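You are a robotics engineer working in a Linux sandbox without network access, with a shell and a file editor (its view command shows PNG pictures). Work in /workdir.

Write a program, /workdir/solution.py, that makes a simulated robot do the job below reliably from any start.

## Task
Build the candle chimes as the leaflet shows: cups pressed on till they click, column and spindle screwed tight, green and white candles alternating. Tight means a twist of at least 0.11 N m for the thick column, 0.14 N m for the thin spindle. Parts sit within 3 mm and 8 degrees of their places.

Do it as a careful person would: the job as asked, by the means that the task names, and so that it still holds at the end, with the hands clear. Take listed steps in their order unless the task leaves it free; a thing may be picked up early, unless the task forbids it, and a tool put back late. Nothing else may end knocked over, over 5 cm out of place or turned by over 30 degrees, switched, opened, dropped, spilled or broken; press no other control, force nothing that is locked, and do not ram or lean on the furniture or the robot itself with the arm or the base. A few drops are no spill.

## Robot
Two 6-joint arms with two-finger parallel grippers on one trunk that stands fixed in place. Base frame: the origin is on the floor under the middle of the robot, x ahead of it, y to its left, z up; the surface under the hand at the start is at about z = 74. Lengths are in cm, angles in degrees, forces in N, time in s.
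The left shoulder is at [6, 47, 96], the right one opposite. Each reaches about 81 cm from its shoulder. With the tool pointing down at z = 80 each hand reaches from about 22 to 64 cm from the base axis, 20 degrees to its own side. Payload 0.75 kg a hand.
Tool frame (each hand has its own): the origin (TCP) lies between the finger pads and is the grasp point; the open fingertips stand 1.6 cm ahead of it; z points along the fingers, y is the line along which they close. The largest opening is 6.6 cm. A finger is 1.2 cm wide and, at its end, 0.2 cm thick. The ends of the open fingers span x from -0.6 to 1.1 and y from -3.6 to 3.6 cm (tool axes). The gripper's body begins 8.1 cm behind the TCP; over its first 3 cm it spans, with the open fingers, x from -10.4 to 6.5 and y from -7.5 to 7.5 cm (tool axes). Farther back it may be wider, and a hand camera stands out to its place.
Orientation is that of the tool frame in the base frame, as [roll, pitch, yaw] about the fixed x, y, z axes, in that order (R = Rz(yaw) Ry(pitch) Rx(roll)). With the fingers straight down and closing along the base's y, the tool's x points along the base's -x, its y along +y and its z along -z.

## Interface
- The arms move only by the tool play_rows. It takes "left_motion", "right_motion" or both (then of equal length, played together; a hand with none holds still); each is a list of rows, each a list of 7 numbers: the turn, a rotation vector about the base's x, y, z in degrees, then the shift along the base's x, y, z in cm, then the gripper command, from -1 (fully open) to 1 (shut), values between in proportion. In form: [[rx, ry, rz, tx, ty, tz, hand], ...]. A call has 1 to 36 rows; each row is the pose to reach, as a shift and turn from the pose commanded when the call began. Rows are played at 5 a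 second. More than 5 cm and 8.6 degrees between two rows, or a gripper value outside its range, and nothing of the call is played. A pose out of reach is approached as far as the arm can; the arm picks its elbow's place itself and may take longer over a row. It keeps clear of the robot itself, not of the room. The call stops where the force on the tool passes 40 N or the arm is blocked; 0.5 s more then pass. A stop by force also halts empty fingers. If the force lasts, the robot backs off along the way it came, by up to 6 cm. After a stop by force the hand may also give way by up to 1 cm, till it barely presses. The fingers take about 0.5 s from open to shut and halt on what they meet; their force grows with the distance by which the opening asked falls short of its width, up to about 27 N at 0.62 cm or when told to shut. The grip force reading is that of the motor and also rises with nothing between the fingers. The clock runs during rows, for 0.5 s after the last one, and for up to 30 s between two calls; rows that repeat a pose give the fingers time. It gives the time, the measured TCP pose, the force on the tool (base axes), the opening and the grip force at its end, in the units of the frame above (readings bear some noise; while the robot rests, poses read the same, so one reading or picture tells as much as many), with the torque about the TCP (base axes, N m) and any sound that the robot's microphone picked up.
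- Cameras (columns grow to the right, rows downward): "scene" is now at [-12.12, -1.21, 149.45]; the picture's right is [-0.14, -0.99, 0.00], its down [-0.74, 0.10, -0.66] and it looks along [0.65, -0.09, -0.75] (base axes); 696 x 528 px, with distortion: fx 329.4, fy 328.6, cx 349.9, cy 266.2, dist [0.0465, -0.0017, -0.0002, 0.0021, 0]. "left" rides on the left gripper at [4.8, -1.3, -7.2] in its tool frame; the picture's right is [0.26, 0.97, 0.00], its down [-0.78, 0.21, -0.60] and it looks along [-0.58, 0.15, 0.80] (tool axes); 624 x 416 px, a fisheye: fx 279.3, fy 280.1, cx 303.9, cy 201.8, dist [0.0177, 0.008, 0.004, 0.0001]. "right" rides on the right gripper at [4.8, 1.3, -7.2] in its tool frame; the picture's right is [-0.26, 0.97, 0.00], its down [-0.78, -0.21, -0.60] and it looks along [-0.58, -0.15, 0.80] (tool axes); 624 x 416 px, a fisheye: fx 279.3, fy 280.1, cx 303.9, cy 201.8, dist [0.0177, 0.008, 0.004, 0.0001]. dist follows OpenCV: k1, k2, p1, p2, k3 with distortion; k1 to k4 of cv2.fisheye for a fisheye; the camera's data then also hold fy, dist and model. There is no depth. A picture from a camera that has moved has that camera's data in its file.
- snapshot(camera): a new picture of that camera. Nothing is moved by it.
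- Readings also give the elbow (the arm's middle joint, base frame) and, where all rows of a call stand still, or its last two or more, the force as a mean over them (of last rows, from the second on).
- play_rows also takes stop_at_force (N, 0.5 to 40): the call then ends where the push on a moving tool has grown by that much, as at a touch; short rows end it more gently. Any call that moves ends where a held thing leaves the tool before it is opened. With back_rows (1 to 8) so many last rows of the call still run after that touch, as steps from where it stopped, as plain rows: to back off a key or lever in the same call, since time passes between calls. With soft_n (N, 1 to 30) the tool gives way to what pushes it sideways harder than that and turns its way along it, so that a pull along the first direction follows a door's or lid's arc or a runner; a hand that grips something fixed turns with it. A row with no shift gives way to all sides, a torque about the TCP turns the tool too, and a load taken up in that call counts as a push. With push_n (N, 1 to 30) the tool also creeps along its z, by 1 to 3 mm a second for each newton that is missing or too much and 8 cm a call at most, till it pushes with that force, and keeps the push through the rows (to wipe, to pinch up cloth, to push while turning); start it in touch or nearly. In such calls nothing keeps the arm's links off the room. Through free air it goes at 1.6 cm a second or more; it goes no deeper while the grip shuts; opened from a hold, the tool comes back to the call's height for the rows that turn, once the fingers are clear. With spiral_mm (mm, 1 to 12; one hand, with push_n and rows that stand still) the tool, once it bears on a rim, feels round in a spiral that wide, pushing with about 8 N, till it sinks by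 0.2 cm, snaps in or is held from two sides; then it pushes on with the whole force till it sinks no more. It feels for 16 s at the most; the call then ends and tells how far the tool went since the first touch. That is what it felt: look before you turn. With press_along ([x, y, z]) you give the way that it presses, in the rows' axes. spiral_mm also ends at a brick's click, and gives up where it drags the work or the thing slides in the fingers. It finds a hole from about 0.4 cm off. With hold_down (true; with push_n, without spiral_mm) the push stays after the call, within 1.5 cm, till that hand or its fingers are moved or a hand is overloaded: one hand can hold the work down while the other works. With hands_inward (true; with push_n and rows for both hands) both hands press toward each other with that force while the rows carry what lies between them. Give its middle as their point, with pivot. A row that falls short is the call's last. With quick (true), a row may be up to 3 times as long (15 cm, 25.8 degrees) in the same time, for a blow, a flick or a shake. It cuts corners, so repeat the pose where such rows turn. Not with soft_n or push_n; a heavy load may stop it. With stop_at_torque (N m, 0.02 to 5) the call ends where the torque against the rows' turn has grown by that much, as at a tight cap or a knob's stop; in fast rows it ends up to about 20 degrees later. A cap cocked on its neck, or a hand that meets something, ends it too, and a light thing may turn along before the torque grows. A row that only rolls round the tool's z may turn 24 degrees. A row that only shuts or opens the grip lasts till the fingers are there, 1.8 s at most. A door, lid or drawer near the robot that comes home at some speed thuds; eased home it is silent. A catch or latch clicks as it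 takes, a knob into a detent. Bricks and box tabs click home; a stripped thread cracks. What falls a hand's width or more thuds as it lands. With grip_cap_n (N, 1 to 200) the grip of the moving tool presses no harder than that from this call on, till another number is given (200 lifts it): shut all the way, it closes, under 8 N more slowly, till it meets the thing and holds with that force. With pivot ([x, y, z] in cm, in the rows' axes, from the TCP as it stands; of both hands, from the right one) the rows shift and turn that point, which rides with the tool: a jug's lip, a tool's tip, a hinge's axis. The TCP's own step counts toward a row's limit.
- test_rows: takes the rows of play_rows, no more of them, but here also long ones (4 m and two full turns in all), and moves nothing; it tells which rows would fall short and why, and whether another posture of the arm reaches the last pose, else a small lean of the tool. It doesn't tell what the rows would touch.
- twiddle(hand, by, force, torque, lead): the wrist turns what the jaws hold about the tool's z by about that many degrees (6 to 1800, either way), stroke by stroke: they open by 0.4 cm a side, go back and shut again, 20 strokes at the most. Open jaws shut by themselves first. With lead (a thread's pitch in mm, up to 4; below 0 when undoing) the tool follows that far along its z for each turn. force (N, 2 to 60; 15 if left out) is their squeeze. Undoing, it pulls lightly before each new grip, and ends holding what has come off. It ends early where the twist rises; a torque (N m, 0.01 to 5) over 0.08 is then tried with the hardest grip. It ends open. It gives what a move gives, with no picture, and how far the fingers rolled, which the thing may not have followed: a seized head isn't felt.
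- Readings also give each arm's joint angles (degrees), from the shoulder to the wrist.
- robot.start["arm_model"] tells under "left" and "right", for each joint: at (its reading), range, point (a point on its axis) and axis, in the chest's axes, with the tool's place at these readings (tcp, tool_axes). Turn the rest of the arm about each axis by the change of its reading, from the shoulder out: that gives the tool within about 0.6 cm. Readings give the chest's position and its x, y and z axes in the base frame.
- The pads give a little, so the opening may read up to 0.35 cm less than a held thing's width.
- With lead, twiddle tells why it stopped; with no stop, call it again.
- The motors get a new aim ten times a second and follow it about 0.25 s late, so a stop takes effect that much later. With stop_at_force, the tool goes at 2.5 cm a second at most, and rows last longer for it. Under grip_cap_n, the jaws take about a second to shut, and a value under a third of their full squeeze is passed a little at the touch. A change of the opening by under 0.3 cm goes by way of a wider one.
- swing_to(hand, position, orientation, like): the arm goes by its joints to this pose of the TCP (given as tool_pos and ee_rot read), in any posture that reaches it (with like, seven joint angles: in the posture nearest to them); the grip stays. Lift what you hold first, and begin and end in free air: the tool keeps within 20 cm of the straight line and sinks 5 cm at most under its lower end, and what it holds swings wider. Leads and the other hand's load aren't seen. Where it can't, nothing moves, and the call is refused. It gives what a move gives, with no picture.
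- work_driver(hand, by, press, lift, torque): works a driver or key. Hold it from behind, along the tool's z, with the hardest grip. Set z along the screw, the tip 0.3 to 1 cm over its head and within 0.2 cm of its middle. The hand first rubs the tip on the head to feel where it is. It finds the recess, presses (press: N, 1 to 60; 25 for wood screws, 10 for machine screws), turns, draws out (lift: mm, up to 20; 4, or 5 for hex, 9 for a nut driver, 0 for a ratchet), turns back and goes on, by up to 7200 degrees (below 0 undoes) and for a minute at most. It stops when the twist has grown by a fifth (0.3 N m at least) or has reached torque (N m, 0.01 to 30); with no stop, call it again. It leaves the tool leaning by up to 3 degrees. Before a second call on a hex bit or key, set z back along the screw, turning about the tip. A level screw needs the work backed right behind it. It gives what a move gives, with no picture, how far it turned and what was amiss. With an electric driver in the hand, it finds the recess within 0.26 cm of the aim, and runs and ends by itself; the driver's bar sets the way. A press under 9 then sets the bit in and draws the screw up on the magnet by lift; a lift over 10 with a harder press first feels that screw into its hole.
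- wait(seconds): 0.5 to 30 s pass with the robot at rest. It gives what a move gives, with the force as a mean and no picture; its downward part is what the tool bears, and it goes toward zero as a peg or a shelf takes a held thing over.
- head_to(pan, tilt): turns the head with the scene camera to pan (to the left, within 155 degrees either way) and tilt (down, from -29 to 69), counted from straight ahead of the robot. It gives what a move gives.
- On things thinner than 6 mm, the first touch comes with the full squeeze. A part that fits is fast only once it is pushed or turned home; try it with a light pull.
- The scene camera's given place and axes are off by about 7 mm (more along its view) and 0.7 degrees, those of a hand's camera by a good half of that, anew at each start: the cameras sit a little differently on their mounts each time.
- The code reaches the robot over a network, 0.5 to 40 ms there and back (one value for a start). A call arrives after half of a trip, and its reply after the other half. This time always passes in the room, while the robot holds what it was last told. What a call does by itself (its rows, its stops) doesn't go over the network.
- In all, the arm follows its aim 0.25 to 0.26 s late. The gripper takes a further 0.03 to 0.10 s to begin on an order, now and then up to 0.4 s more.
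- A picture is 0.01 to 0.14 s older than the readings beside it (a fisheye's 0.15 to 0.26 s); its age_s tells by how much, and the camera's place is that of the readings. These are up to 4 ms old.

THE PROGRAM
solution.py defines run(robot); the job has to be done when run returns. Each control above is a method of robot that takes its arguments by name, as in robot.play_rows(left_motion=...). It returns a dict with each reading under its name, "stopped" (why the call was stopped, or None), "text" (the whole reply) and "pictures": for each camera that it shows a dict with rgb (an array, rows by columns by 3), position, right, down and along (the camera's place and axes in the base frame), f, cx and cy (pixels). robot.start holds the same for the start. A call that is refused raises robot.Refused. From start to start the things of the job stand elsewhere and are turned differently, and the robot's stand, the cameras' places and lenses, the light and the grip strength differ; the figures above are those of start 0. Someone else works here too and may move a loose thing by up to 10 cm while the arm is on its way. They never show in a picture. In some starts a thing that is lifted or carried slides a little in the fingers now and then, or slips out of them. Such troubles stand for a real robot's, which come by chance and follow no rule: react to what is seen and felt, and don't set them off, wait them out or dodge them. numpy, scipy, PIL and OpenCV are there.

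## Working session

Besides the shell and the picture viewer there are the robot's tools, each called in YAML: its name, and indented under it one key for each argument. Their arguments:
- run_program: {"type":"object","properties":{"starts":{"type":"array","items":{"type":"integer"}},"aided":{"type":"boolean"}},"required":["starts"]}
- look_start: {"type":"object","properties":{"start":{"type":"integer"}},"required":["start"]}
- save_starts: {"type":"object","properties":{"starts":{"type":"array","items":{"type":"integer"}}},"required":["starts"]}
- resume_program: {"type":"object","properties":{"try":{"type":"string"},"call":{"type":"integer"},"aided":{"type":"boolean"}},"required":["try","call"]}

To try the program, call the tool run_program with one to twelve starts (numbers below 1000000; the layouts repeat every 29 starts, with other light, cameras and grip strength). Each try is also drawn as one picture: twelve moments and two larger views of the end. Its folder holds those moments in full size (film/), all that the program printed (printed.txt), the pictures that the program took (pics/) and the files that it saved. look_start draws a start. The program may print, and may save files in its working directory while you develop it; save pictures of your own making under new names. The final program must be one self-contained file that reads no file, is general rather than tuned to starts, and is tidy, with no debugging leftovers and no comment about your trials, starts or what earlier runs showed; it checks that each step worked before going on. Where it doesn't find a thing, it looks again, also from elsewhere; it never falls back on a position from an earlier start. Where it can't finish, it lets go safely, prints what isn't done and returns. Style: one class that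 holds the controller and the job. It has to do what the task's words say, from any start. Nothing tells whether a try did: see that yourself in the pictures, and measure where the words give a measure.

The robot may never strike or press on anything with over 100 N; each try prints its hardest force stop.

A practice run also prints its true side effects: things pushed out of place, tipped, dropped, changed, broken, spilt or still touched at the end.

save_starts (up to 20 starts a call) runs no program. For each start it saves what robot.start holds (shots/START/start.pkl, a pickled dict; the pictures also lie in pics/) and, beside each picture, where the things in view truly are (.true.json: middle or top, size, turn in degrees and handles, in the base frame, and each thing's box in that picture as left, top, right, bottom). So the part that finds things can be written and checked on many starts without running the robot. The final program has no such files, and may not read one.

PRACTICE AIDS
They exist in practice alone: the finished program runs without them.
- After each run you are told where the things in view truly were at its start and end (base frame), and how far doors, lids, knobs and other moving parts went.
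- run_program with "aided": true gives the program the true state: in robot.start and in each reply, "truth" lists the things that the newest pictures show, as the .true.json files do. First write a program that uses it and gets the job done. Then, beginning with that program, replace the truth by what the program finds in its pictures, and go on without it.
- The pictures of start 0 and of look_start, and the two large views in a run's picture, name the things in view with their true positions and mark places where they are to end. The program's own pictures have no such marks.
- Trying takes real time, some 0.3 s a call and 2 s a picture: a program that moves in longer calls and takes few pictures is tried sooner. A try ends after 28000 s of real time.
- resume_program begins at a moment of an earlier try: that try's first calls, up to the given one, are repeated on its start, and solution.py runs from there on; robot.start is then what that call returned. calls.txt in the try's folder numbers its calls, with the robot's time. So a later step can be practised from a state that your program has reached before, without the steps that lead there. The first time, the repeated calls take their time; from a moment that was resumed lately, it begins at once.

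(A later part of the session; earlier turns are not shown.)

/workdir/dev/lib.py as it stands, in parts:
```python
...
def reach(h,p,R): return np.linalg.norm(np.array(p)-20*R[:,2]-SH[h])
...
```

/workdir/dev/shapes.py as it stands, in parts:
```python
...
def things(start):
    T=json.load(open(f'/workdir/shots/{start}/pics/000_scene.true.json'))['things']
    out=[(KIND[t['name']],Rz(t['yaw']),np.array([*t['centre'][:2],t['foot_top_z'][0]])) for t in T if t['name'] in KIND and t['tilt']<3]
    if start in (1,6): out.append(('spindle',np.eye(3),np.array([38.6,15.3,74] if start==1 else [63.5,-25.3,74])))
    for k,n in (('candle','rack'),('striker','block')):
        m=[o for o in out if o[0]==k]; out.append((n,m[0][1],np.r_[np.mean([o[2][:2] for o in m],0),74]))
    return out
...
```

View /workdir/m.png

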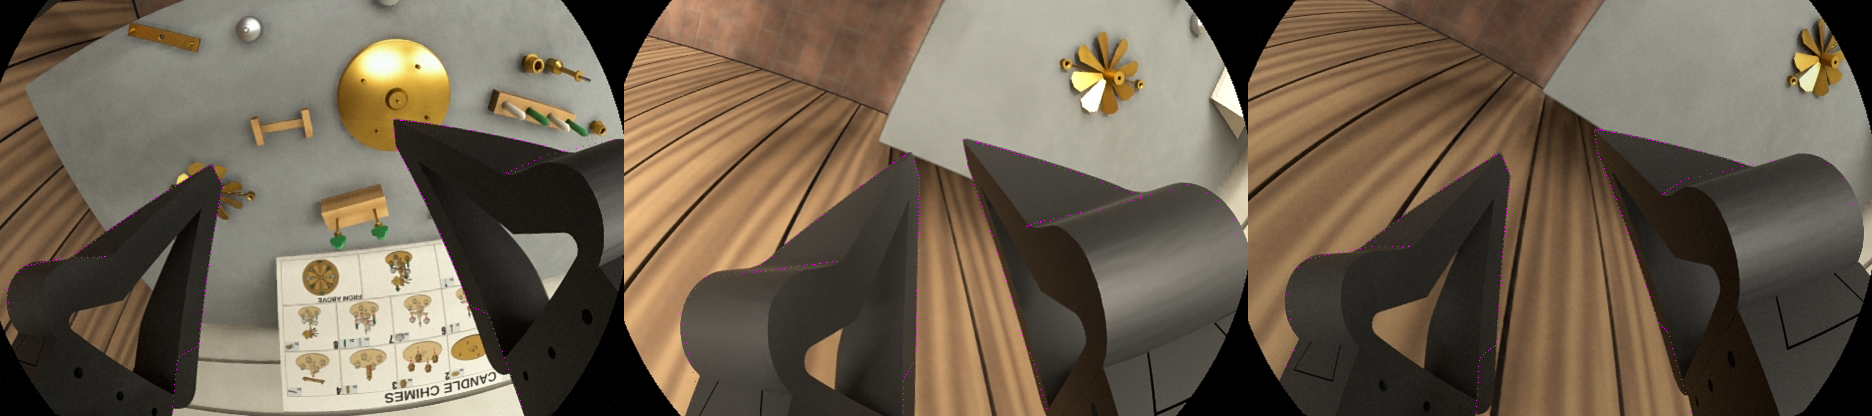

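```bash
mkdir -p /workdir/src; cd /workdir; cat > src/a_head.py <<'EOF'
"""Builds the candle chimes with two arms.

Every part has a shape model that is fitted to the edges in the pictures. One Kalman filter holds
the poses of the parts together with the errors of the arms and cameras, so each look also
calibrates the robot. Lengths are in cm and angles in degrees; a pose is a 4 x 4 matrix.
"""
import itertools
from types import SimpleNamespace

import cv2
import numpy as np

TABLE = 74.0
EX, EY, EZ = np.eye(3)

# The arms.
UPPER_ARM, FOREARM, HAND = np.array([5.95, 0.0, 30.0]), 30.0, 19.975
REACH = 59.4
JOINT_LOW = np.array([-120.0, -60.0, 6.0, -100.0, 10.0, -171.0])
JOINT_HIGH = np.array([120.0, 68.0, 165.0, 100.0, 122.0, 171.0])
FULL_OPENING = 6.6
# Sections of a finger in tool axes: z, least and greatest x, least and greatest y from its pad.
FINGER = np.array([[-8.1, -1.7, 2.0, 0.7, 2.5], [-6.2, -1.7, 1.95, 0.7, 2.53],
                   [-5.4, -1.65, 2.77, 0.62, 2.51], [-4.75, -1.6, 2.68, 0.57, 2.51],
                   [-4.0, -1.55, 1.95, 0.51, 2.44], [-0.85, -0.92, 1.32, 0.22, 1.08],
                   [1.48, -0.16, 0.83, 0.0, 0.12]])

# The chimes.
PEG_RADIUS, PIN_RADIUS, EYELET_RADIUS = 5.22, 4.5, 6.83


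def unit(v):
    return v / np.maximum(np.linalg.norm(v, axis=-1, keepdims=True), 1e-9)


def pose(shift=(0, 0, 0), turn=(0, 0, 0)):
    """The pose with this origin and this rotation vector."""
    matrix = np.eye(4)
    matrix[:3, :3] = cv2.Rodrigues(np.radians(np.asarray(turn, float)))[0]
    matrix[:3, 3] = shift
    return matrix


def spin(axis, angle):
    return pose(turn=axis * angle)


def turn_of(matrix):
    return np.degrees(cv2.Rodrigues(matrix[:3, :3].copy())[0].ravel())


def inverse(matrix):
    result = np.eye(4)
    result[:3, :3] = matrix[:3, :3].T
    result[:3, 3] = -matrix[:3, 3] @ matrix[:3, :3]
    return result


def carry(matrix, points):
    return points @ matrix[:3, :3].T + matrix[:3, 3]


def nudged(matrix, twist):
    """Turns a pose about its own origin by twist[:3] and shifts it by twist[3:]."""
    result = pose(turn=twist[:3]) @ matrix
    result[:3, 3] = matrix[:3, 3] + twist[3:]
    return result


def twist_between(start, end):
    return np.r_[turn_of(end @ inverse(start)), end[:3, 3] - start[:3, 3]]


def raised(matrix, height):
    return pose(EZ * height) @ matrix


def heading(vector):
    return np.degrees(np.arctan2(vector[1], vector[0]))


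def lean(matrix):
    return np.degrees(np.arccos(np.clip(matrix[2, 2], -1, 1)))


def link_poses(side, joints):
    """Poses of the six joints and of the tool from the shoulder; side is 1 for the right arm."""
    axes = (EZ * side, EY, EY, EZ * side, EY, EZ * side)
    links = (EZ * 0, EZ * 0, UPPER_ARM, EZ * 20, EZ * (FOREARM - 20), EZ * 10.5)
    poses = [np.eye(4)]
    for axis, link, angle in zip(axes, links, joints):
        poses.append(poses[-1] @ pose(link, axis * angle))
    return poses[1:] + [poses[-1] @ pose(EZ * (HAND - 10.5))]


def solve_joints(side, tool):
    """Joint angles, elbow up, for a tool pose from the shoulder; stretched if it is too far."""
    wrist = tool[:3, 3] - HAND * tool[:3, 2]
    span, upper = np.linalg.norm(wrist), np.linalg.norm(UPPER_ARM)
    slope = heading((wrist[2], np.hypot(*wrist[:2])))
    cosines = [(upper ** 2 + span ** 2 - FOREARM ** 2) / (2 * upper * span),
               (FOREARM ** 2 + span ** 2 - upper ** 2) / (2 * FOREARM * span)]
    above, below = np.degrees(np.arccos(np.clip(cosines, -1, 1)))
    above += heading(UPPER_ARM[::-2])
    rest = spin(EY, -slope - below) @ spin(EZ, -heading(wrist)) @ tool
    return np.array([side * heading(wrist), slope - above, above + below,
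                     side * heading(rest[:2, 2]), lean(rest),
                     side * heading((-rest[2, 0], rest[2, 1]))])


def weight_torques(joints):
    """Roughly what the arm's own weight puts on each joint, in N m."""
    _, shoulder, elbow, roll, wrist, _ = np.radians(joints)
    slope = shoulder + elbow
    hand = 0.7 * (np.sin(slope) * np.cos(wrist) + np.cos(slope) * np.cos(roll) * np.sin(wrist))
    forearm = hand + 3.53 * np.sin(slope)
    return np.array([0, forearm + 6.18 * np.sin(shoulder + 0.196), forearm, 0, hand, 0])


def loft(rings, step=0.22):
    """A solid through rings of corners: points along its edges, and its convex slices."""
    rings = np.array(rings, float)
    nexts, corners = np.roll(rings, -1, 1), rings.shape[1]
    faces = unit(np.cross(nexts[1:] - rings[:-1], rings[1:] - nexts[:-1]))
    start, end, face_a, face_b = (np.concatenate(pair).reshape(-1, 3) for pair in (
        (rings[1:-1], rings[:-1]), (nexts[1:-1], rings[1:]),
        (faces[:-1], faces), (faces[1:], np.roll(faces, 1, 1))))
    count = np.maximum(1, np.round(np.linalg.norm(end - start, axis=1) / step)).astype(int)
    edge = np.repeat(np.arange(len(start)), count)
    along = ((end - start) / count[:, None])[edge]
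    place = np.arange(len(edge)) - (np.cumsum(count) - count)[edge] + 0.5
    middles = rings.mean(1)
    axis = unit(np.cross(rings - middles[:, None], nexts - middles[:, None]).sum((0, 1)))
    sides, slices = np.arange(16) * corners // 16, []
    for k in np.flatnonzero(np.diff(middles @ axis) > 0.01):
        normals = faces[k, sides]
        depth = (normals * (rings[k, sides] - middles[k])).sum(1) * (0.975 if corners > 4 else 1)
        slices.append(np.r_[np.c_[normals, normals @ middles[k] + depth - 0.03],
                            [[*axis, axis @ middles[k + 1] - 0.005],
                             [*-axis, -axis @ middles[k] - 0.005]]])
    return dict(points=start[edge] + along * place[:, None], along=along, face_a=face_a[edge],
                face_b=face_b[edge], slices=np.float32(slices).reshape(-1, 18, 4))


def lathe(profile, place=np.eye(4), corners=32, step=0.22):
    """A turned solid from (radius, height) pairs."""
    angle = np.arange(corners) * 2 * np.pi / corners
    return loft([carry(place, np.c_[r * np.cos(angle), r * np.sin(angle), np.full(corners, z)])
                 for r, z in profile], step)


def rod(radius, low, high, place, step=0.22):
    return lathe([(0, low), (radius, low), (radius, high), (0, high)], place, 16, step)


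def prism(sections, place=np.eye(4), step=0.22):
    """A solid through rectangles (z, least x, greatest x, least y, greatest y)."""
    rings = np.array([[[a, c, z], [b, c, z], [b, d, z], [a, d, z]] for z, a, b, c, d in sections])
    caps = np.repeat(rings.mean(1, keepdims=True), 4, 1)
    return loft(carry(place, np.r_[caps[:1], rings, caps[-1:]]), step)


def box(length, width, height, place=np.eye(4), step=0.4):
    return prism([(z, -length / 2, length / 2, -width / 2, width / 2) for z in (0, height)],
                 place, step)


def shape(*solids):
    result = SimpleNamespace(**{key: np.concatenate([s[key] for s in solids]) for key in solids[0]})
    points = result.points
    result.crease = (result.face_a * result.face_b).sum(1) < 0.89
    result.middle = (points.max(0) + points.min(0)) / 2
    result.radius = np.linalg.norm(points - result.middle, axis=1).max()
    result.cloud = points[np.unique(np.round(points / 0.6), axis=0, return_index=True)[1]]
    return result


SHAPES = {
    "foot": shape(
        lathe([(0, 0), (8, 0), (8, 0.52), (7.8, 0.75), (1.6, 0.78)], corners=96, step=0.9),
        lathe([(1.7, 0.78), (1.6, 0.78), (1.22, 1.38), (0.27, 1.38), (0.27, 2.2), (0, 2.2)]),
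        *[lathe([(0.24, 0.78), (0.24, 1.54), (0, 1.54)], spin(EZ, a) @ pose(EX * PEG_RADIUS), 16)
          for a in range(45, 360, 90)]),
    "cup": shape(lathe([(0, 0), (0.92, 0), (0.92, 0.72), (1.45, 1.18), (1.45, 1.28), (1.07, 1.28),
                        (1.08, 2.8), (0.79, 2.8), (0.62, 2.6)])),
    "column": shape(lathe([(0, 0), (1.13, 0), (1.13, 1.06), (0.66, 1.69), (1.05, 2.5),
                           (1.05, 4.53), (0.61, 5.67), (1.1, 5.88), (1.1, 6.2), (0.29, 6.2),
                           (0.29, 7.45), (0.12, 7.6), (0, 7.6)])),
    "bar": shape(
        box(10.8, 1.79, 0.5, step=0.22), lathe([(0.6, 0.5), (0.38, 0.5), (0.38, 0)], corners=16),
        *[lathe([(0.5, 0.5), (0.27, 0.5), (0.27, 1.72), (0, 1.72)], pose(EX * x), 16)
          for x in (-PIN_RADIUS, PIN_RADIUS)]),
    "spindle": shape(lathe([(0, 0), (1.09, 0), (1.09, 1.98), (0.38, 2.6), (0.38, 6.1), (0.8, 6.1),
                            (0.8, 6.4), (0.25, 6.4), (0.25, 8.38), (0, 8.6)])),
    "bell": shape(lathe([(0, 0), (1.71, 0), (1.46, 1.48), (0.87, 1.96), (0.3, 2.25), (0.3, 2.44),
                         (0.2, 2.7), (0, 2.7)])),
    "candle": shape(lathe([(0, 0), (0.59, 0), (0.59, 5.6), (0.21, 6.2), (0, 6.2)])),
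    "wheel": shape(
        lathe([(0, 0), (0.88, 0), (0.88, 3.4), (0.27, 3.4), (0.27, 3)]),
        rod(0.19, -6.2, 6.2, pose(EZ * 0.23, EY * 90), 0.4),
        *[lathe([(0, 0.03), (0.68, 0.03), (0.68, 0.89), (0.38, 0.89), (0.2, 0.7)], pose(EX * x), 16)
          for x in (-EYELET_RADIUS, EYELET_RADIUS)],
        *[prism([(z, -0.03, 0.03, -y, y) for z, y in ((0.7, 0.25), (5.13, 1.4), (5.85, 0.59))],
                pose(EZ * 0.77, EZ * (22.5 + a)) @ spin(EX, 22.2) @ spin(EY, 90), 0.4)
          for a in range(0, 360, 45)]),
    "striker": shape(
        lathe([(0, 0), (0.18, 0), (0.18, 6.15), (0.59, 6.15), (0.59, 6.38), (0.18, 6.38),
               (0.18, 7.6)], corners=16),
        *[rod(0.61, -0.26, 0.26, pose((x, 0, z), EX * 90))
          for x, z in ((-0.62, 7.54), (0.62, 7.54), (0, 8.43))]),
    "rack": shape(box(18.2, 3.2, 1.87)),
    "block": shape(box(10.0, 4.0, 3.45)),
    "finger": shape(prism(FINGER, step=0.15)),
    "thumb": shape(prism(FINGER[:, [0, 1, 2, 4, 3]] * [1, 1, 1, -1, -1], step=0.15)),
}


def project(view, points):
    """Pixels of points given in the base frame."""
    x, y, z = carry(inverse(view.pose), points).T
    k = view.dist
    if view.fisheye:
        across = np.maximum(np.hypot(x, y), 1e-9)
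        angle = np.arctan2(across, z)
        scale = angle * np.polyval([k[3], k[2], k[1], k[0], 1], angle ** 2) / across
        x, y = x * scale, y * scale
    else:
        x, y = x / z, y / z
        square = x * x + y * y
        scale = np.polyval([k[4], k[1], k[0], 1], square) + 2 * (k[2] * y + k[3] * x)
        x, y = x * scale + k[3] * square, y * scale + k[2] * square
    return np.stack([x, y], -1) * view.focal + view.centre


def on_level(view, pixels, height):
    """Where the lines of sight through these pixels meet a level plane."""
    undistort = cv2.fisheye.undistortPoints if view.fisheye else cv2.undistortPoints
    flat = ((np.asarray(pixels, float) - view.centre) / view.focal).reshape(-1, 1, 2)
    flat = undistort(np.ascontiguousarray(flat), np.eye(3), view.dist).reshape(-1, 2)
    rays = np.c_[flat, np.ones(len(flat))] @ view.pose[:3, :3].T
    length = (height - view.pose[2, 3]) / np.minimum(rays[:, 2], -1e-3)
    return view.pose[:3, 3] + rays * length[:, None]


def in_frame(view, points):
    pixels = project(view, points)
    inside = ((pixels > 3) & (pixels < np.array(view.rgb.shape[1::-1]) - 4)).all(1)
    if view.fisheye:
        inside &= np.linalg.norm(pixels - view.centre, axis=1) < 1.1 * view.focal[0]
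    return inside & ((points - view.pose[:3, 3]) @ view.pose[:3, 2] > 0)


def hidden(view, points, solids):
    """Which points lie behind one of the (shape, pose) pairs."""
    result = np.zeros(len(points), bool)
    for solid, place in solids:
        back = inverse(place)
        local, eye = np.float32(carry(back, points)), np.float32(carry(back, view.pose[:3, 3]))
        sight = eye - local
        nearest = np.clip(((solid.middle - local) * sight).sum(1) / (sight ** 2).sum(1), 0, 1)
        miss = np.linalg.norm(local + nearest[:, None] * sight - solid.middle, axis=1)
        near = np.flatnonzero(~result & (miss < solid.radius))
        if len(near):
            normals, depths = solid.slices[..., :3], solid.slices[..., 3]
            here = (local[near] @ normals.reshape(-1, 3).T).reshape(len(near), -1, 18) - depths
            there = normals @ eye - depths
            crossing = here / (here - there + np.float32(1e-9))
            enter = np.where(here > 0, np.where(there > 0, 9, crossing), 0).max(2)
            leave = np.where((there > 0) & (here <= 0), crossing, 1).min(2)
            result[near] = (enter < leave).any(1)
    return result


def outline(view, solid, place, others=()):
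    """The edges of a shape that show in a view, or None if too few do."""
    sight = carry(inverse(place), view.pose[:3, 3]) - solid.points
    front_a, front_b = (solid.face_a * sight).sum(1) > 0, (solid.face_b * sight).sum(1) > 0
    index = np.flatnonzero((front_a != front_b) | (solid.crease & front_a))
    index = index[~hidden(view, carry(place, solid.points[index]), [(solid, place)])]
    total = len(index)
    index = index[in_frame(view, carry(place, solid.points[index]))]
    index = index[~hidden(view, carry(place, solid.points[index]), others)]
    if len(index) < 8:
        return None
    points, rim = solid.points[index], (front_a != front_b)[index]
    pixels = project(view, carry(place, points))
    tangent = (project(view, carry(place, points + 0.1 * solid.along[index])) - pixels) * 10
    outward = project(view, carry(place, points + 0.02 * (solid.face_a + solid.face_b)[index]))
    normals = unit(tangent)[:, ::-1] * [1, -1]
    normals *= np.where(((outward - pixels) * normals).sum(1) < 0, -1, 1)[:, None]
    weights = np.minimum(np.linalg.norm(tangent, axis=1), 8) * np.where(rim, 0.2, 0.1)
    return SimpleNamespace(points=points, pixels=pixels, normals=normals, weights=weights,
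                           rim=rim, share=len(index) / total)


def sample(image, pixels):
    return cv2.remap(image, np.float32(pixels), None, cv2.INTER_LINEAR)


def slopes(view, pixels, normals, blur):
    """How fast the colour changes across and along an edge, for rows of pixels."""
    if blur not in view.slopes:
        mix = np.float32([[0.3, 0.59, 0.11], [0.4, 0.4, -0.8], [0.8, -0.8, 0]])
        smooth = cv2.GaussianBlur(cv2.transform(np.float32(view.rgb), mix), (0, 0), 0.6 * blur)
        view.slopes[blur] = [cv2.Sobel(smooth, -1, x, 1 - x, scale=blur ** 0.7 / 8) for x in (1, 0)]
    by_x, by_y = (sample(image, pixels) for image in view.slopes[blur])
    x, y = np.float32(normals.T[:, :, None, None])
    return (np.sqrt(np.einsum("ijk,ijk->ij", slope, slope))
            for slope in (by_x * x + by_y * y, by_x * y - by_y * x))


def pixel_motion(view, points, place):
    """The pixels of a shape's points, and how they move with each of the six parts of a twist."""
    world = carry(place, points)
    pixels = project(view, world)
    by_shift = np.stack([project(view, world + 1e-3 * e) - pixels for e in np.eye(3)], 2) * 1e3
    by_turn = np.radians(np.cross((world - place[:3, 3])[:, None], by_shift))
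    return pixels, np.concatenate([by_turn, by_shift], 2)


def likely_twists(view, edges, place, spread, count):
    """Tries a grid over the twists that the covariance allows; gives the best and its pitch."""
    pick = np.searchsorted(np.cumsum(edges.weights), np.linspace(0, edges.weights.sum(), 102)[1:-1])
    pixels, motion = pixel_motion(view, edges.points[pick], place)
    normals = edges.normals[pick]
    root = np.linalg.cholesky(spread + 1e-9 * np.eye(6))
    _, sizes, ways = np.linalg.svd(np.einsum("ni,nij->nj", normals, motion) @ root / 10, False)
    if sizes[0] < 0.9:
        return [np.zeros(6)], 1.5
    pitch = 1.5
    while np.prod(2 * np.floor(3 * sizes / pitch) + 1) > 5000:
        pitch *= 1.1
    grid = np.meshgrid(*[np.arange(-n, n + 1) * pitch / max(size, 1e-6)
                         for n, size in zip(np.floor(3 * sizes / pitch), sizes)])
    grid = np.stack(grid, -1).reshape(-1, 6)
    grid = grid[(grid ** 2).sum(1) < 12]
    twists = grid @ ways @ root.T
    moved = pixels[:, None] + (motion @ twists.T).transpose(0, 2, 1)
    across, along = slopes(view, moved, normals, 2 if pitch < 2.5 else 4)
    score = ((across ** 2 - along ** 2) / (across ** 2 + along ** 2 + 40)).mean(0)
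    score -= 0.004 * (grid ** 2).sum(1)
    best = []
    while len(best) < count and score.max() > (best[0][0] - 0.08 if best else -1):
        k = score.argmax()
        best.append((score[k], twists[k]))
        score[np.linalg.norm((grid - grid[k]) * sizes, axis=1) < 2.1 * pitch] = -9
    return [twist for _, twist in best], pitch


def nearest_edges(view, pixels, normals, width, room):
    """For each point of an outline, how far the nearest edge in the picture is, and how clear."""
    steps = np.arange(-int(2.5 * width) - 2, int(2.5 * width) + 3)
    across, along = slopes(view, pixels[:, None] + normals[:, None] * steps[:, None], normals, 1)
    before, peak, after = across[:, :-2], across[:, 1:-1], across[:, 2:]
    bend = np.minimum(before - 2 * peak + after, -1e-6)
    offset = steps[1:-1] + np.clip(0.5 * (before - after) / bend, -0.5, 0.5)
    strength = np.maximum(peak - along[:, 1:-1], 0)
    clear = strength ** 2 / (strength ** 2 + 25) * (peak >= before) * (peak > after)
    clear *= (offset > room[0][:, None]) & (offset < room[1][:, None])
    best = np.argmax(clear * (1 + 0.15 * np.log1p(strength)) * np.exp(-(offset / width) ** 2 / 2), 1)
    rows = np.arange(len(pixels))
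    return offset[rows, best], clear[rows, best]


def refine(view, solid, place, spread, others, twist, widths):
    """Pulls a shape onto the picture's edges, from a first twist and with narrowing reach."""
    for step, width in enumerate(widths):
        if step % 3 == 0:
            edges = outline(view, solid, nudged(place, twist), others)
            if edges is None:
                return None
            normals, tangents = np.float32(edges.normals), np.float32(edges.normals[:, ::-1] * [1, -1])
            apart, aside = (way @ np.float32(edges.pixels.T) for way in (normals, tangents))
            apart, aside = apart - np.diag(apart)[:, None], aside - np.diag(aside)[:, None]
            beside = (abs(aside) < 3) & (abs(normals @ normals.T) > 0.85)
            inner = np.where(beside & (apart < -0.7), apart, -99).max(1)
            outer = np.where(beside & (apart > 0.7), apart, 99).min(1)
            weights = edges.weights * np.where(np.minimum(-inner, outer) < 2.8, 0.4 * (outer > 20), 1)
        pixels, motion = pixel_motion(view, edges.points, nudged(place, twist))
        slack = 2 * max(0, width - 1.5)
        offset, clear = nearest_edges(view, pixels, edges.normals, width,
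                                      (inner / 2 - slack, outer / 2 + slack))
        rows = np.einsum("ni,nij->nj", edges.normals, motion)
        wanted = offset + rows @ twist
        for _ in range(3):
            trust = weights * clear / (1 + ((wanted - rows @ twist) / (0.6 * width)) ** 2)
            trust *= 2.0 / width ** 2
            information, pull = rows.T @ (rows * trust[:, None]), rows.T @ (trust * wanted)
            twist = np.linalg.solve(np.eye(6) + spread @ information, spread @ pull)
    matched = weights @ (clear * (abs(wanted - rows @ twist) < 1.2))
    return SimpleNamespace(twist=twist, pose=nudged(place, twist), information=information,
                           pull=pull, score=matched / (weights.sum() + 1), edges=edges,
                           surprise=twist @ np.linalg.solve(spread + 1e-9 * np.eye(6), twist))


def fit_shape(view, solid, place, spread, others=(), tries=3):
    """The best fit of a shape near a pose whose error has this covariance; None if out of sight."""
    edges = outline(view, solid, place, others)
    if edges is None:
        return None
    twists, pitch = likely_twists(view, edges, place, spread, tries)
    widths = np.geomspace(1.5 * pitch, 1.2, 6 if pitch < 2.5 else 9)
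    fits = [refine(view, solid, place, spread, others, twist, widths) for twist in twists]
    return max(filter(None, fits), key=lambda fit: fit.score - 0.003 * fit.surprise, default=None)
EOF
cat > src/b_filter.py <<'EOF'


class ChimesBuilder:
    """The robot's picture of the table, the control of its arms, and the steps of the leaflet."""

    def __init__(self, robot):
        self.robot = robot
        self.reading = robot.start
        self.errors = np.zeros(0)
        self.covariance = np.zeros((0, 0))
        self.things = []
        self.head_slots = self.new_slots([0.6] * 3 + [0.7] * 3)
        self.arms = [self.new_arm("left", -1), self.new_arm("right", 1)]
        self.fixtures = np.array([(x, y, 83.5) for x in range(19, 5, -2) for y in range(-70, 71, 2)])

    # ---- The filter: errors of arms and cameras, poses of things ----

    def new_slots(self, deviations):
        first = len(self.errors)
        slots = np.arange(first, first + len(deviations))
        self.errors = np.pad(self.errors, (0, len(slots)))
        self.covariance = np.pad(self.covariance, (0, len(slots)))
        self.covariance[slots, slots] = np.square(deviations)
        return slots

    def forget(self, slots, deviations):
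        self.covariance[slots, :] = self.covariance[:, slots] = 0
        self.covariance[slots, slots] = np.square(deviations)

    def new_arm(self, name, side):
        shoulder = np.add(self.reading["chest position"], self.reading["arm_model"][name]["point"][1])
        arm = SimpleNamespace(name=name, side=side, shoulder=pose(shoulder), aim=None,
                              opening=FULL_OPENING, parked=False, trail=np.zeros((2, 6)))
        # Errors of the joints' zeros, their sag under load, the arm's stand, the camera's mount,
        # and a remainder at the tool that fades as the arm moves on.
        arm.deviations = np.r_[1.5, 0.7, 1.0, 3.0, 3.0, 3.0, 0, 0.04, 0.08, 0, 0.3, 0,
                               [0.4] * 3, [0.5] * 3, [0.3] * 3, [0.35] * 3, [0.15] * 3, [0.06] * 3]
        arm.slots = self.new_slots(arm.deviations)
        arm.mount = pose((4.81, 1.27 * side, -7.22))
        picture = self.robot.start["pictures"][name]
        arm.mount[:3, :3] = (inverse(self.read_pose(arm)) @ self.given_pose(picture))[:3, :3]
        return arm

    def new_thing(self, kind, place, deviations, colour=None):
        thing = SimpleNamespace(number=len(self.errors), kind=kind, shape=SHAPES[kind], colour=colour,
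                                parent=None, local=place, slots=self.new_slots(deviations))
        self.things.append(thing)
        return thing

    def attach(self, thing, parent, place, deviations):
        """From now on the thing rides on this arm or thing (None: the table) at this pose."""
        thing.parent, thing.local = parent, inverse(self.where(parent)) @ place
        self.forget(thing.slots, deviations)

    def loosen(self, thing, deviations):
        self.covariance[thing.slots, thing.slots] += np.square(deviations)

    def read_pose(self, arm):
        roll, pitch, yaw = self.reading[arm.name + "_ee_rot"]
        return pose(self.reading[arm.name + "_tool_pos"], EZ * yaw) @ spin(EY, pitch) @ spin(EX, roll)

    def read_joints(self, arm):
        return solve_joints(arm.side, inverse(arm.shoulder) @ self.read_pose(arm))

    @staticmethod
    def given_pose(picture):
        axes = np.array([picture["right"], picture["down"], picture["along"]], float).T
        return pose(picture["position"], turn_of(axes))

    def tool_pose(self, arm, joints, errors=None):
        """Where the tool truly is when the motors read these angles."""
        zeros, sag, stand, _, rest = (self.errors[arm.slots] if errors is None else errors).reshape(5, 6)
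        tool = link_poses(arm.side, joints + zeros + sag * weight_torques(joints))[-1]
        return nudged(nudged(arm.shoulder, stand) @ tool, rest)

    def joints_for(self, arm, tool):
        """What the motors read when the tool truly is at this pose."""
        zeros, sag, stand, _, rest = self.errors[arm.slots].reshape(5, 6)
        joints = solve_joints(arm.side, inverse(nudged(arm.shoulder, stand)) @ nudged(tool, -rest))
        return joints - zeros - sag * weight_torques(joints - zeros)

    def where(self, item):
        """The true pose of a thing or of an arm's tool."""
        if item is None:
            return np.eye(4)
        if hasattr(item, "side"):
            return self.tool_pose(item, self.read_joints(item))
        return self.where(item.parent) @ item.local

    def camera_pose(self, view, errors):
        if view.arm is None:
            return nudged(view.given, errors)
        return self.tool_pose(view.arm, view.joints, errors) @ nudged(view.arm.mount, errors[18:24])

    def sensitivity(self, function, slots, point):
        """How the twist about a point that rides on function(errors) follows each slot."""
        result = np.zeros((6, len(self.errors)))
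        now = function(self.errors[slots])
        for slot, step in zip(slots, 0.02 * np.eye(len(slots))):
            change = function(self.errors[slots] + step) @ inverse(now)
            result[:, slot] = np.r_[turn_of(change), carry(change, point) - point] / 0.02
        return result

    def dependence(self, item, point):
        """How the twist about a point that rides on a thing or tool follows each slot."""
        if item is None:
            return np.zeros((6, len(self.errors)))
        if hasattr(item, "side"):
            joints = self.read_joints(item)
            return self.sensitivity(lambda e: self.tool_pose(item, joints, e), item.slots, point)
        base = self.where(item.parent)
        own = self.sensitivity(lambda e: base @ nudged(item.local, e), item.slots, point)
        return own + self.dependence(item.parent, point)

    def look(self, arm=None):
        """A new picture from an arm's camera, or from the head's."""
        name = arm.name if arm else "scene"
        return self.view_of(self.robot.snapshot(camera=name)["pictures"][name], arm)

    def view_of(self, picture, arm):
        view = SimpleNamespace(
            arm=arm, rgb=picture["rgb"], given=self.given_pose(picture), slopes={},
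            focal=np.array([picture["f"], picture["fy"]]), fisheye=picture["model"] == "fisheye",
            centre=np.array([picture["cx"], picture["cy"]]), dist=np.array(picture["dist"], float),
            slots=arm.slots if arm else self.head_slots, joints=arm and self.read_joints(arm))
        view.pose = self.camera_pose(view, self.errors[view.slots])
        return view

    def fingers(self, arm, margin=0.0):
        result = []
        for kind, side in (("finger", 0.5), ("thumb", -0.5)):
            solid = SimpleNamespace(**vars(SHAPES[kind]))
            solid.slices = solid.slices + np.float32([0, 0, 0, margin])
            solid.crease = np.zeros_like(solid.crease)
            result.append((solid, self.where(arm) @ pose(EY * side * self.reading[arm.name + "_opening"])))
        return result

    def screens(self, view, but=None):
        """Everything that may hide something in a view."""
        solids = [(thing.shape, self.where(thing)) for thing in self.things if thing is not but]
        return solids + (self.fingers(view.arm, 0.11) if view.arm else [])

    def measure(self, view, item, solid, place, others, least, tries=3):
        """Fits a shape that rides on a thing or tool, and learns from the fit if it is good."""
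        point = place[:3, 3]
        link = self.dependence(item, point) - self.sensitivity(
            lambda e: self.camera_pose(view, e), view.slots, point)
        middle = carry(place, solid.middle)
        sight = middle - view.pose[:3, 3]
        noise, lever = np.diag([0.25 ** 2] * 3 + [0.01 ** 2 + 0.001 ** 2 * sight @ sight] * 3), np.eye(6)
        noise[3:, 3:] += np.outer(sight, sight) * (sight @ sight) * (0.001 / solid.radius) ** 2
        lever[3:, :3] = np.radians(np.cross(np.eye(3), point - middle).T)
        noise = lever @ noise @ lever.T
        spread = link @ self.covariance @ link.T + noise
        fit = fit_shape(view, solid, place, spread, others, tries)
        if fit:
            fit.good = fit.score > least and fit.surprise < 30
        if fit and fit.good:
            gain = self.covariance @ link.T @ np.linalg.inv(np.eye(6) + fit.information @ spread)
            self.errors += gain @ fit.pull
            self.covariance -= gain @ fit.information @ link @ self.covariance
            self.covariance = (self.covariance + self.covariance.T) / 2
            for thing in self.things:
                thing.local = nudged(thing.local, self.errors[thing.slots])
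                self.errors[thing.slots] = 0
            view.pose = self.camera_pose(view, self.errors[view.slots])
        return fit

    def track(self, view, thing, least=0.35):
        return self.measure(view, thing, thing.shape, self.where(thing), self.screens(view, thing), least)

    def track_fingers(self, view):
        for k in (0, 1):
            pair = self.fingers(view.arm)
            self.measure(view, view.arm, *pair[k], [pair[1 - k]], 0.4)
EOF
cat > src/c_motion.py <<'EOF'

    # ---- Moving the arms ----

    @staticmethod
    def trail(arm, joints, way):
        """How far weight and friction keep the joints from their aim; way is -1, 0 or 1 for each."""
        load = weight_torques(joints)
        sag = np.array([0, 0.13, 0, 0, 0.03, 0]) + np.array([0, 0.167, 0.09, 0, 0.3, 0]) * load
        drag = np.array([0.16, 0.51, 0.15, 0.2, 0.22, 0.16]) + np.array([0, 0.083, 0.09, 0, 0, 0]) * abs(load)
        share = (np.asarray(way) + 1) / 2
        return sag - drag * way + arm.trail[0] * (1 - share) + arm.trail[1] * share

    def fade(self, arm, before):
        """What was learnt about the tool's error at one posture counts for less at another."""
        keep = np.exp(-np.abs(self.read_joints(arm) - before).sum() / 60)
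        slots = arm.slots[-6:]
        self.errors[slots] *= keep
        self.covariance[slots, :] *= keep
        self.covariance[:, slots] *= keep
        self.covariance[slots, slots] += (1.1 - keep ** 2) * arm.deviations[-6:] ** 2

    def play(self, arm, aims, **options):
        """Sends joint aims as rows; tells whether they were all played."""
        before, aims = self.read_joints(arm), list(aims)
        arm.parked = False
        while aims:
            origin = link_poses(arm.side, arm.aim)[-1]
            count = 1
            while count < min(36, len(aims)) and np.abs(aims[count] - arm.aim)[[0, 3, 5]].sum() < 165:
                count += 1
            rows = [[*twist_between(origin, link_poses(arm.side, aim)[-1]).tolist(),
                     1 - 2 * arm.opening / FULL_OPENING] for aim in aims[:count]]
            self.reading = self.robot.play_rows(**{arm.name + "_motion": rows}, **options)
            arm.aim, aims = aims[count - 1], aims[count:]
            if self.reading["stopped"] or "out of reach" in self.reading["text"]:
                joints = self.read_joints(arm)
                arm.aim, arm.in_step = joints - self.trail(arm, joints, 0), False
                self.fade(arm, before)
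                return False
        self.fade(arm, before)
        return True

    def swing(self, arm, joints):
        """Goes to an aim given outright, so that later rows count from a known pose."""
        aim = joints - self.trail(arm, joints, 0)
        tool = arm.shoulder @ link_poses(arm.side, aim)[-1]
        angles = [heading(tool[2, :0:-1][1:]), -np.degrees(np.arcsin(tool[2, 0])), heading(tool[:2, 0])]
        self.reading = self.robot.swing_to(hand=arm.name, position=tool[:3, 3].tolist(),
                                           orientation=[float(a) for a in angles],
                                           like=np.insert(aim, 2, 0).tolist())
        arm.aim, arm.in_step = aim, True

    def follow(self, arm, path, free=True, rest=2, **options):
        """Leads the joints along a path with their friction made up for, then lets them rest."""
        path = np.array([self.read_joints(arm), *path])
        steps = np.diff(path, axis=0)
        ways = np.clip(steps * len(steps) / 0.08, -1, 1)
        aims = [joints - self.trail(arm, joints, way) for joints, way in zip(path, [ways[0], *ways])]
        if np.abs(steps[0]).max() > 3:
            del aims[0]
        done = self.play(arm, self.in_rows(arm, aims + aims[-1:] * rest), **options)
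        if done and free and rest:
            miss = np.clip(self.read_joints(arm) - path[-1], -0.5, 0.5)
            for row, way in enumerate((-1, 1)):
                arm.trail[row] += 0.25 * miss * (way * steps[-3:].sum(0) > 0.6) * (ways[-1] == way)
        return done

    @staticmethod
    def in_rows(arm, aims):
        """Puts more aims between those that are too far apart for one row."""
        result = [arm.aim]
        for aim in aims:
            last = result[-1]
            step = twist_between(link_poses(arm.side, last)[-1], link_poses(arm.side, aim)[-1])
            limit = 8.3 if np.abs(aim - last)[:5].max() > 1e-6 else 23.5
            count = int(max(np.linalg.norm(step[:3]) / limit, np.linalg.norm(step[3:]) / 4.8)) + 1
            result += [last + (aim - last) * (k + 1) / count for k in range(count)]
        return result[1:]

    def line(self, arm, goal, pace=1.0, **options):
        """Moves the tool straight to a true pose, by pace cm a row."""
        start = self.where(arm)
        twist = twist_between(start, goal)
        count = int(max(np.linalg.norm(twist[3:]) / pace, np.linalg.norm(twist[:3]) / 5)) + 1
        return self.follow(arm, [self.joints_for(arm, nudged(start, twist * (k + 1) / count))
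                                 for k in range(count)], **options)

    def settle(self, arm, goal, within=0.06, tries=5, pace=1.0):
        """Repeats a move until the tool has come to rest close to the goal."""
        for _ in range(tries):
            miss = twist_between(self.where(arm), goal)
            if np.linalg.norm(miss * [0.05, 0.05, 0.05, 1, 1, 0.5]) < within:
                break
            self.line(arm, goal, pace, rest=1)

    def grip(self, arm, opening, rows=2, **options):
        arm.opening = opening
        joints = self.read_joints(arm)
        self.play(arm, [joints - self.trail(arm, joints, 0)] * rows, **options)
        return self.reading[arm.name + "_opening"]
EOF
cat > dev/build.sh <<'EOF'
cd /workdir; cat src/*.py > dev/main.py
EOF
cat > dev/harness.py <<'EOF'
import sys,pickle,time,os,copy
sys.path.insert(0,'/workdir/dev')
import main
from main import *
np.set_printoptions(precision=2,suppress=True,linewidth=200)
KIND={'chimes foot':'foot','candle cup':'cup','bell':'bell','thick column':'column','thin spindle':'spindle','green chime candle':'candle','white chime candle':'candle','clover striker':'striker','fan wheel':'wheel','bell bar':'bar'}
LOG=None
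def log(*a):
    global LOG
    if LOG is None: LOG=open('log.txt','w')
    print(*a,file=LOG,flush=True)
class Spy:
    def __init__(s,r): s.r=r; s.start=r.start; s.Refused=r.Refused; s.n=0; s.truth=r.start.get('truth'); s.calls=[]; s.loud=True
    def __getattr__(s,k):
        def f(**kw):
            r=getattr(s.r,k)(**kw); s.n+=1; s.truth=r.get('truth')
            s.calls.append((s.n,k,kw,{a:b for a,b in r.items() if a not in('pictures',)}))
            e=[l for l in r['text'].split('\n') if not l.startswith(('time','left_','right_','chest','head','left joints','right joints','truth','taken'))]
            if e:
                log(s.n,'  >>',e)
                if s.loud: print(s.n,'  >>',e)
            return r
        return f
class Dev(ChimesBuilder):
    def __init__(s,robot,ckpt=None):
        spy=Spy(robot); s.cur=None; os.makedirs('ov',exist_ok=True)
        if ckpt:
            d=pickle.load(open(ckpt,'rb')); spy.n=d.pop('n'); s.__dict__.update(d); s.robot=spy
            for t in s.things: t.shape=SHAPES[t.kind]
        else: super().__init__(spy)
    def state(s):
        d={k:v for k,v in s.__dict__.items() if k not in('robot','cur')}; d['n']=s.robot.n
        sh=[t.shape for t in s.things]
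        for t in s.things: t.shape=None
        b=pickle.dumps(d)
        for t,x in zip(s.things,sh): t.shape=x
        return b
    def ckpt(s,tag=''):
        open(f'ck_{s.robot.n}.pkl','wb').write(s.state()); log('CKPT',s.robot.n,tag,s.reading['time'])
    def flush(s):
        if s.cur is not None: cv2.imwrite(f'ov/{s.cur.n:04d}.jpg',s.cur.ov[::-1,::-1,::-1] if s.cur.arm else s.cur.ov[...,::-1],[1,92])
        s.cur=None
    def view_of(s,picture,arm):
        s.flush(); v=super().view_of(picture,arm); v.n=s.robot.n; v.ov=cv2.resize(v.rgb,None,fx=2,fy=2,interpolation=cv2.INTER_CUBIC); s.cur=v
        cov=s.covariance; s.covariance=np.float32(cov)
        pickle.dump((s.state(),dict(picture,rgb=cv2.imencode('.png',picture['rgb'])[1]),arm and arm.name,s.robot.truth),open(f'ov/{v.n:04d}.pkl','wb')); s.covariance=cov
        return v
    def true(s,thing):
        m=carry(s.where(thing),thing.shape.middle)
        c=[t for t in (s.robot.truth or []) if KIND.get(t['name'])==thing.kind]
        return min(c,key=lambda t:np.linalg.norm(m-t['centre']),default=None)
    def cmp(s,thing):
        W=s.where(thing); m=carry(W,thing.shape.middle); t=s.true(thing)
        return f"{thing.kind} est {m} yaw {heading(W[:2,0]):.1f} lean {lean(W):.1f}"+(f" | true {t['centre']} {t['yaw']} {t['tilt']}" if t else '')
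    def measure(s,view,item,solid,place,others,*a,**k):
        t0=time.process_time(); f=super().measure(view,item,solid,place,others,*a,**k)
        if f:
            for u in project(view,carry(s.where(item) if hasattr(item,'kind') and f.good else place if f.good else f.pose,f.edges.points)): cv2.circle(view.ov,(int(u[0]*2+1),int(u[1]*2+1)),1,(0,0,255) if f.good else (255,0,0),-1)
            log(view.n,'  fit','ok ' if f.good else 'BAD','sc %.2f sur %.1f vis %.2f t %.2f'%(f.score,f.surprise,f.edges.share,time.process_time()-t0),f.twist,s.cmp(item) if hasattr(item,'kind') else 'finger')
        return f
    def finish(s):
        s.flush(); pickle.dump(s.robot.calls,open('calls.pkl','wb'))
EOF
cat > dev/exp.py <<'EOF'
from harness import *
DOWN=spin(EY,180)
def tool(p,yaw,pitch=0): return pose(p,EZ*yaw)@spin(EY,-pitch)@DOWN
class X(Dev):
    def radial(s,arm,p): return heading(np.array(p[:2])-arm.shoulder[:2,3])
    def jgo(s,arm,goal):
        a=s.read_joints(arm);b=s.joints_for(arm,goal);n=int(max(abs(b-a))/7)+2
        s.follow(arm,[a+(b-a)*(k+1)/n for k in range(n)])
    def hop(s,arm,goal,z=90):
        w=s.where(arm)
        if w[2,3]<z-1: s.line(arm,raised(w,z-w[2,3]),2.5,rest=0)
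        s.jgo(arm,raised(goal,max(0,z-goal[2,3])))
        if goal[2,3]<z: s.line(arm,goal,2)
    def park(s,arm): s.hop(arm,tool([32,-47*arm.side,98],0))
    def all(s,arm,r=30):
        v=s.look(arm)
        for t in sorted(s.things,key=lambda t:-t.shape.radius/np.linalg.norm(s.where(t)[:3,3]-v.pose[:3,3])):
            if np.linalg.norm(s.where(t)[:3,3]-v.pose[:3,3])<r and t.kind not in('rack','block'): s.track(v,t)
        return v
    def seed(s,extra=()):
        rng=np.random.default_rng(0)
        for t in list(s.robot.truth)+list(extra):
            k=KIND[t['name']]; s.new_thing(k,pose(np.r_[t['centre'][:2]+rng.normal(0,.2,2),t['foot_top_z'][0]],EZ*t['yaw']),[0,0,2*(k in('foot','bar','wheel','striker')),.2,.2,0.01],t['name'][:5])
        for k,n in (('candle','rack'),('striker','block')):
            m=[t.local for t in s.things if t.kind==k]; p=m[0].copy(); p[:3,3]=np.r_[np.mean(m,0)[:2,3],74]; s.new_thing(n,p,[0,0,1,.2,.2,0])
    def of(s,k): return [t for t in s.things if t.kind==k]
    def calib(s,arm):
        f=s.where(s.of('foot')[0])[:3,3]; a=s.radial(arm,f)
        for d,z,yaw,pitch in [(10,92,0,0),(10,88,60,0),(10,88,-60,10)]:
            s.jgo(arm,tool(f*[1,1,0]+carry(spin(EZ,a),np.array([-d,0,z])),a+yaw,pitch)); v=s.all(arm,45)
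            if not yaw: s.track_fingers(v)
    def rel(s,arm,t):
        L=inverse(s.where(arm))@s.where(t); return L[:3,3],turn_of(DOWN@L@spin(EZ,-heading((DOWN@L)[:2,0])))[:2]
    def pick(s,arm,t,zg,op,yaw=None,pitch=0,x=.1,**kw):
        def G():
            p=s.where(t)[:3,3]; return tool(p+EZ*zg,s.radial(arm,p) if yaw is None else yaw,pitch)@pose(-EX*x)
        arm.opening=op
        s.hop(arm,raised(G(),t.shape.middle[2]*2-zg+4)); s.all(arm,25)
        s.settle(arm,raised(G(),1),.1); s.settle(arm,G(),.08,pace=.4)
        print('miss',twist_between(s.where(arm),G()))
        w=s.grip(arm,0,3,**kw); L=inverse(s.where(arm))@s.where(t); print('width',w,s.reading[arm.name+'_grip_force'],s.rel(arm,t)); L[1,3]=0
        s.attach(t,arm,s.where(arm)@L,[1.5,2,2*(t.kind in('bar','wheel','striker','foot')),.15,.08,.15])
        s.line(arm,raised(s.where(arm),3),1); v=s.all(arm,20); print('held',s.rel(arm,t),s.cmp(t),s.reading[arm.name+'_opening'])
    def F(s,arm): return np.array(s.reading[arm.name+'_force'])
EOF
cat > solution.py <<'EOF'
import sys; sys.path.insert(0,'/workdir/dev')
from exp import *
def run(robot):
    s=X(robot)
    try:
        L,R=s.arms; s.seed()
        for a in s.arms: s.swing(a,s.joints_for(a,tool([32,-47*a.side,98],0)))
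        s.calib(R); s.park(R); s.calib(L); s.ckpt(); print(s.robot.n)
        foot=s.of('foot')[0]; print(s.cmp(foot))
        cup=s.of('cup')[2]
        s.pick(L,cup,3.05,4.2); s.ckpt(); print(s.robot.n)
    finally: s.finish()
EOF
sh dev/build.sh; python3 -c "
import sys; sys.path.insert(0,'dev')
import exp"
```

```text
(no output)
```

run_program:
  starts: [18]
  aided: true

```text
start 18: the program ran to its end; ended at 50 s after 30 calls; force stops 0; side effects: chime cup2 is still touched; picture: runs/009_start18/film.png
truly, at the start (base frame, cm): chimes foot middle [33.2, -5.0, 75.1], turned -56.0 degrees; green chime candle middle [41.4, 27.7, 77.6], turned -112.0 degrees; white chime candle middle [39.5, 23.0, 77.6], turned -112.0 degrees; green chime candle middle [37.6, 18.4, 77.6], turned -112.0 degrees; white chime candle middle [35.8, 13.8, 77.6], turned -112.0 degrees; bell bar middle [35.3, -34.7, 76.0], turned 148.0 degrees; bell middle [26.1, -31.4, 75.3], turned -82.0 degrees; bell middle [23.3, -46.2, 75.3], turned -164.0 degrees; fan wheel middle [42.5, -55.1, 75.7], turned 84.0 degrees; clover striker middle [49.0, -16.8, 79.0], turned -84.0 degrees; clover striker middle [49.6, -22.8, 79.0], turned -84.0 degrees; candle cup middle [52.5, 26.7, 75.4], turned -18.0 degrees; candle cup middle [50.8, 39.7, 75.4], turned 127.0 degrees; candle cup middle [29.4, 11.6, 75.4], turned 151.0 degrees; candle cup middle [21.3, 12.1, 75.4], turned 22.0 degrees; thick column middle [56.4, 17.0, 77.8], turned -156.0 degrees
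truly, at the end (base frame, cm): chimes foot middle [33.2, -5.0, 75.1], turned -56.0 degrees; green chime candle middle [41.4, 27.7, 77.6], turned -112.0 degrees; white chime candle middle [39.5, 23.0, 77.6], turned -112.0 degrees; green chime candle middle [37.6, 18.4, 77.6], turned -112.0 degrees; white chime candle middle [35.8, 13.8, 77.6], turned -112.0 degrees; bell bar middle [35.3, -34.7, 76.0], turned 148.0 degrees; bell middle [26.1, -31.4, 75.3], turned -82.0 degrees; bell middle [23.3, -46.2, 75.3], turned -164.0 degrees; fan wheel middle [42.5, -55.1, 75.7], turned 84.0 degrees; clover striker middle [49.0, -16.8, 79.0], turned -84.0 degrees; clover striker middle [49.6, -22.8, 79.0], turned -84.0 degrees; candle cup middle [52.5, 26.7, 75.4], turned -18.0 degrees; candle cup middle [29.4, 11.7, 78.2], turned 149.0 degrees; candle cup middle [21.3, 12.1, 75.4], turned 22.0 degrees; thick column middle [56.4, 17.0, 77.8], turned -156.0 degrees; thin spindle middle [38.8, -26.4, 78.3], turned 30.0 degrees
16
foot est [33.17 -4.89 75.1 ] yaw -56.5 lean 0.0 | true [33.2, -5.0, 75.1] -56.0 0
miss [-0.07 -0.01  0.04 -0.    0.02 -0.01]
width 1.93 20.7 (array([ 0.07, -0.04,  3.06]), array([-0.14, -0.17]))
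held (array([0.09, 0.05, 3.02]), array([-0.42, -0.3 ])) cup est [29.37 11.79 78.21] yaw 151.0 lean 0.3 | true [29.4, 11.7, 78.2] 149.0 0 1.93
30
```

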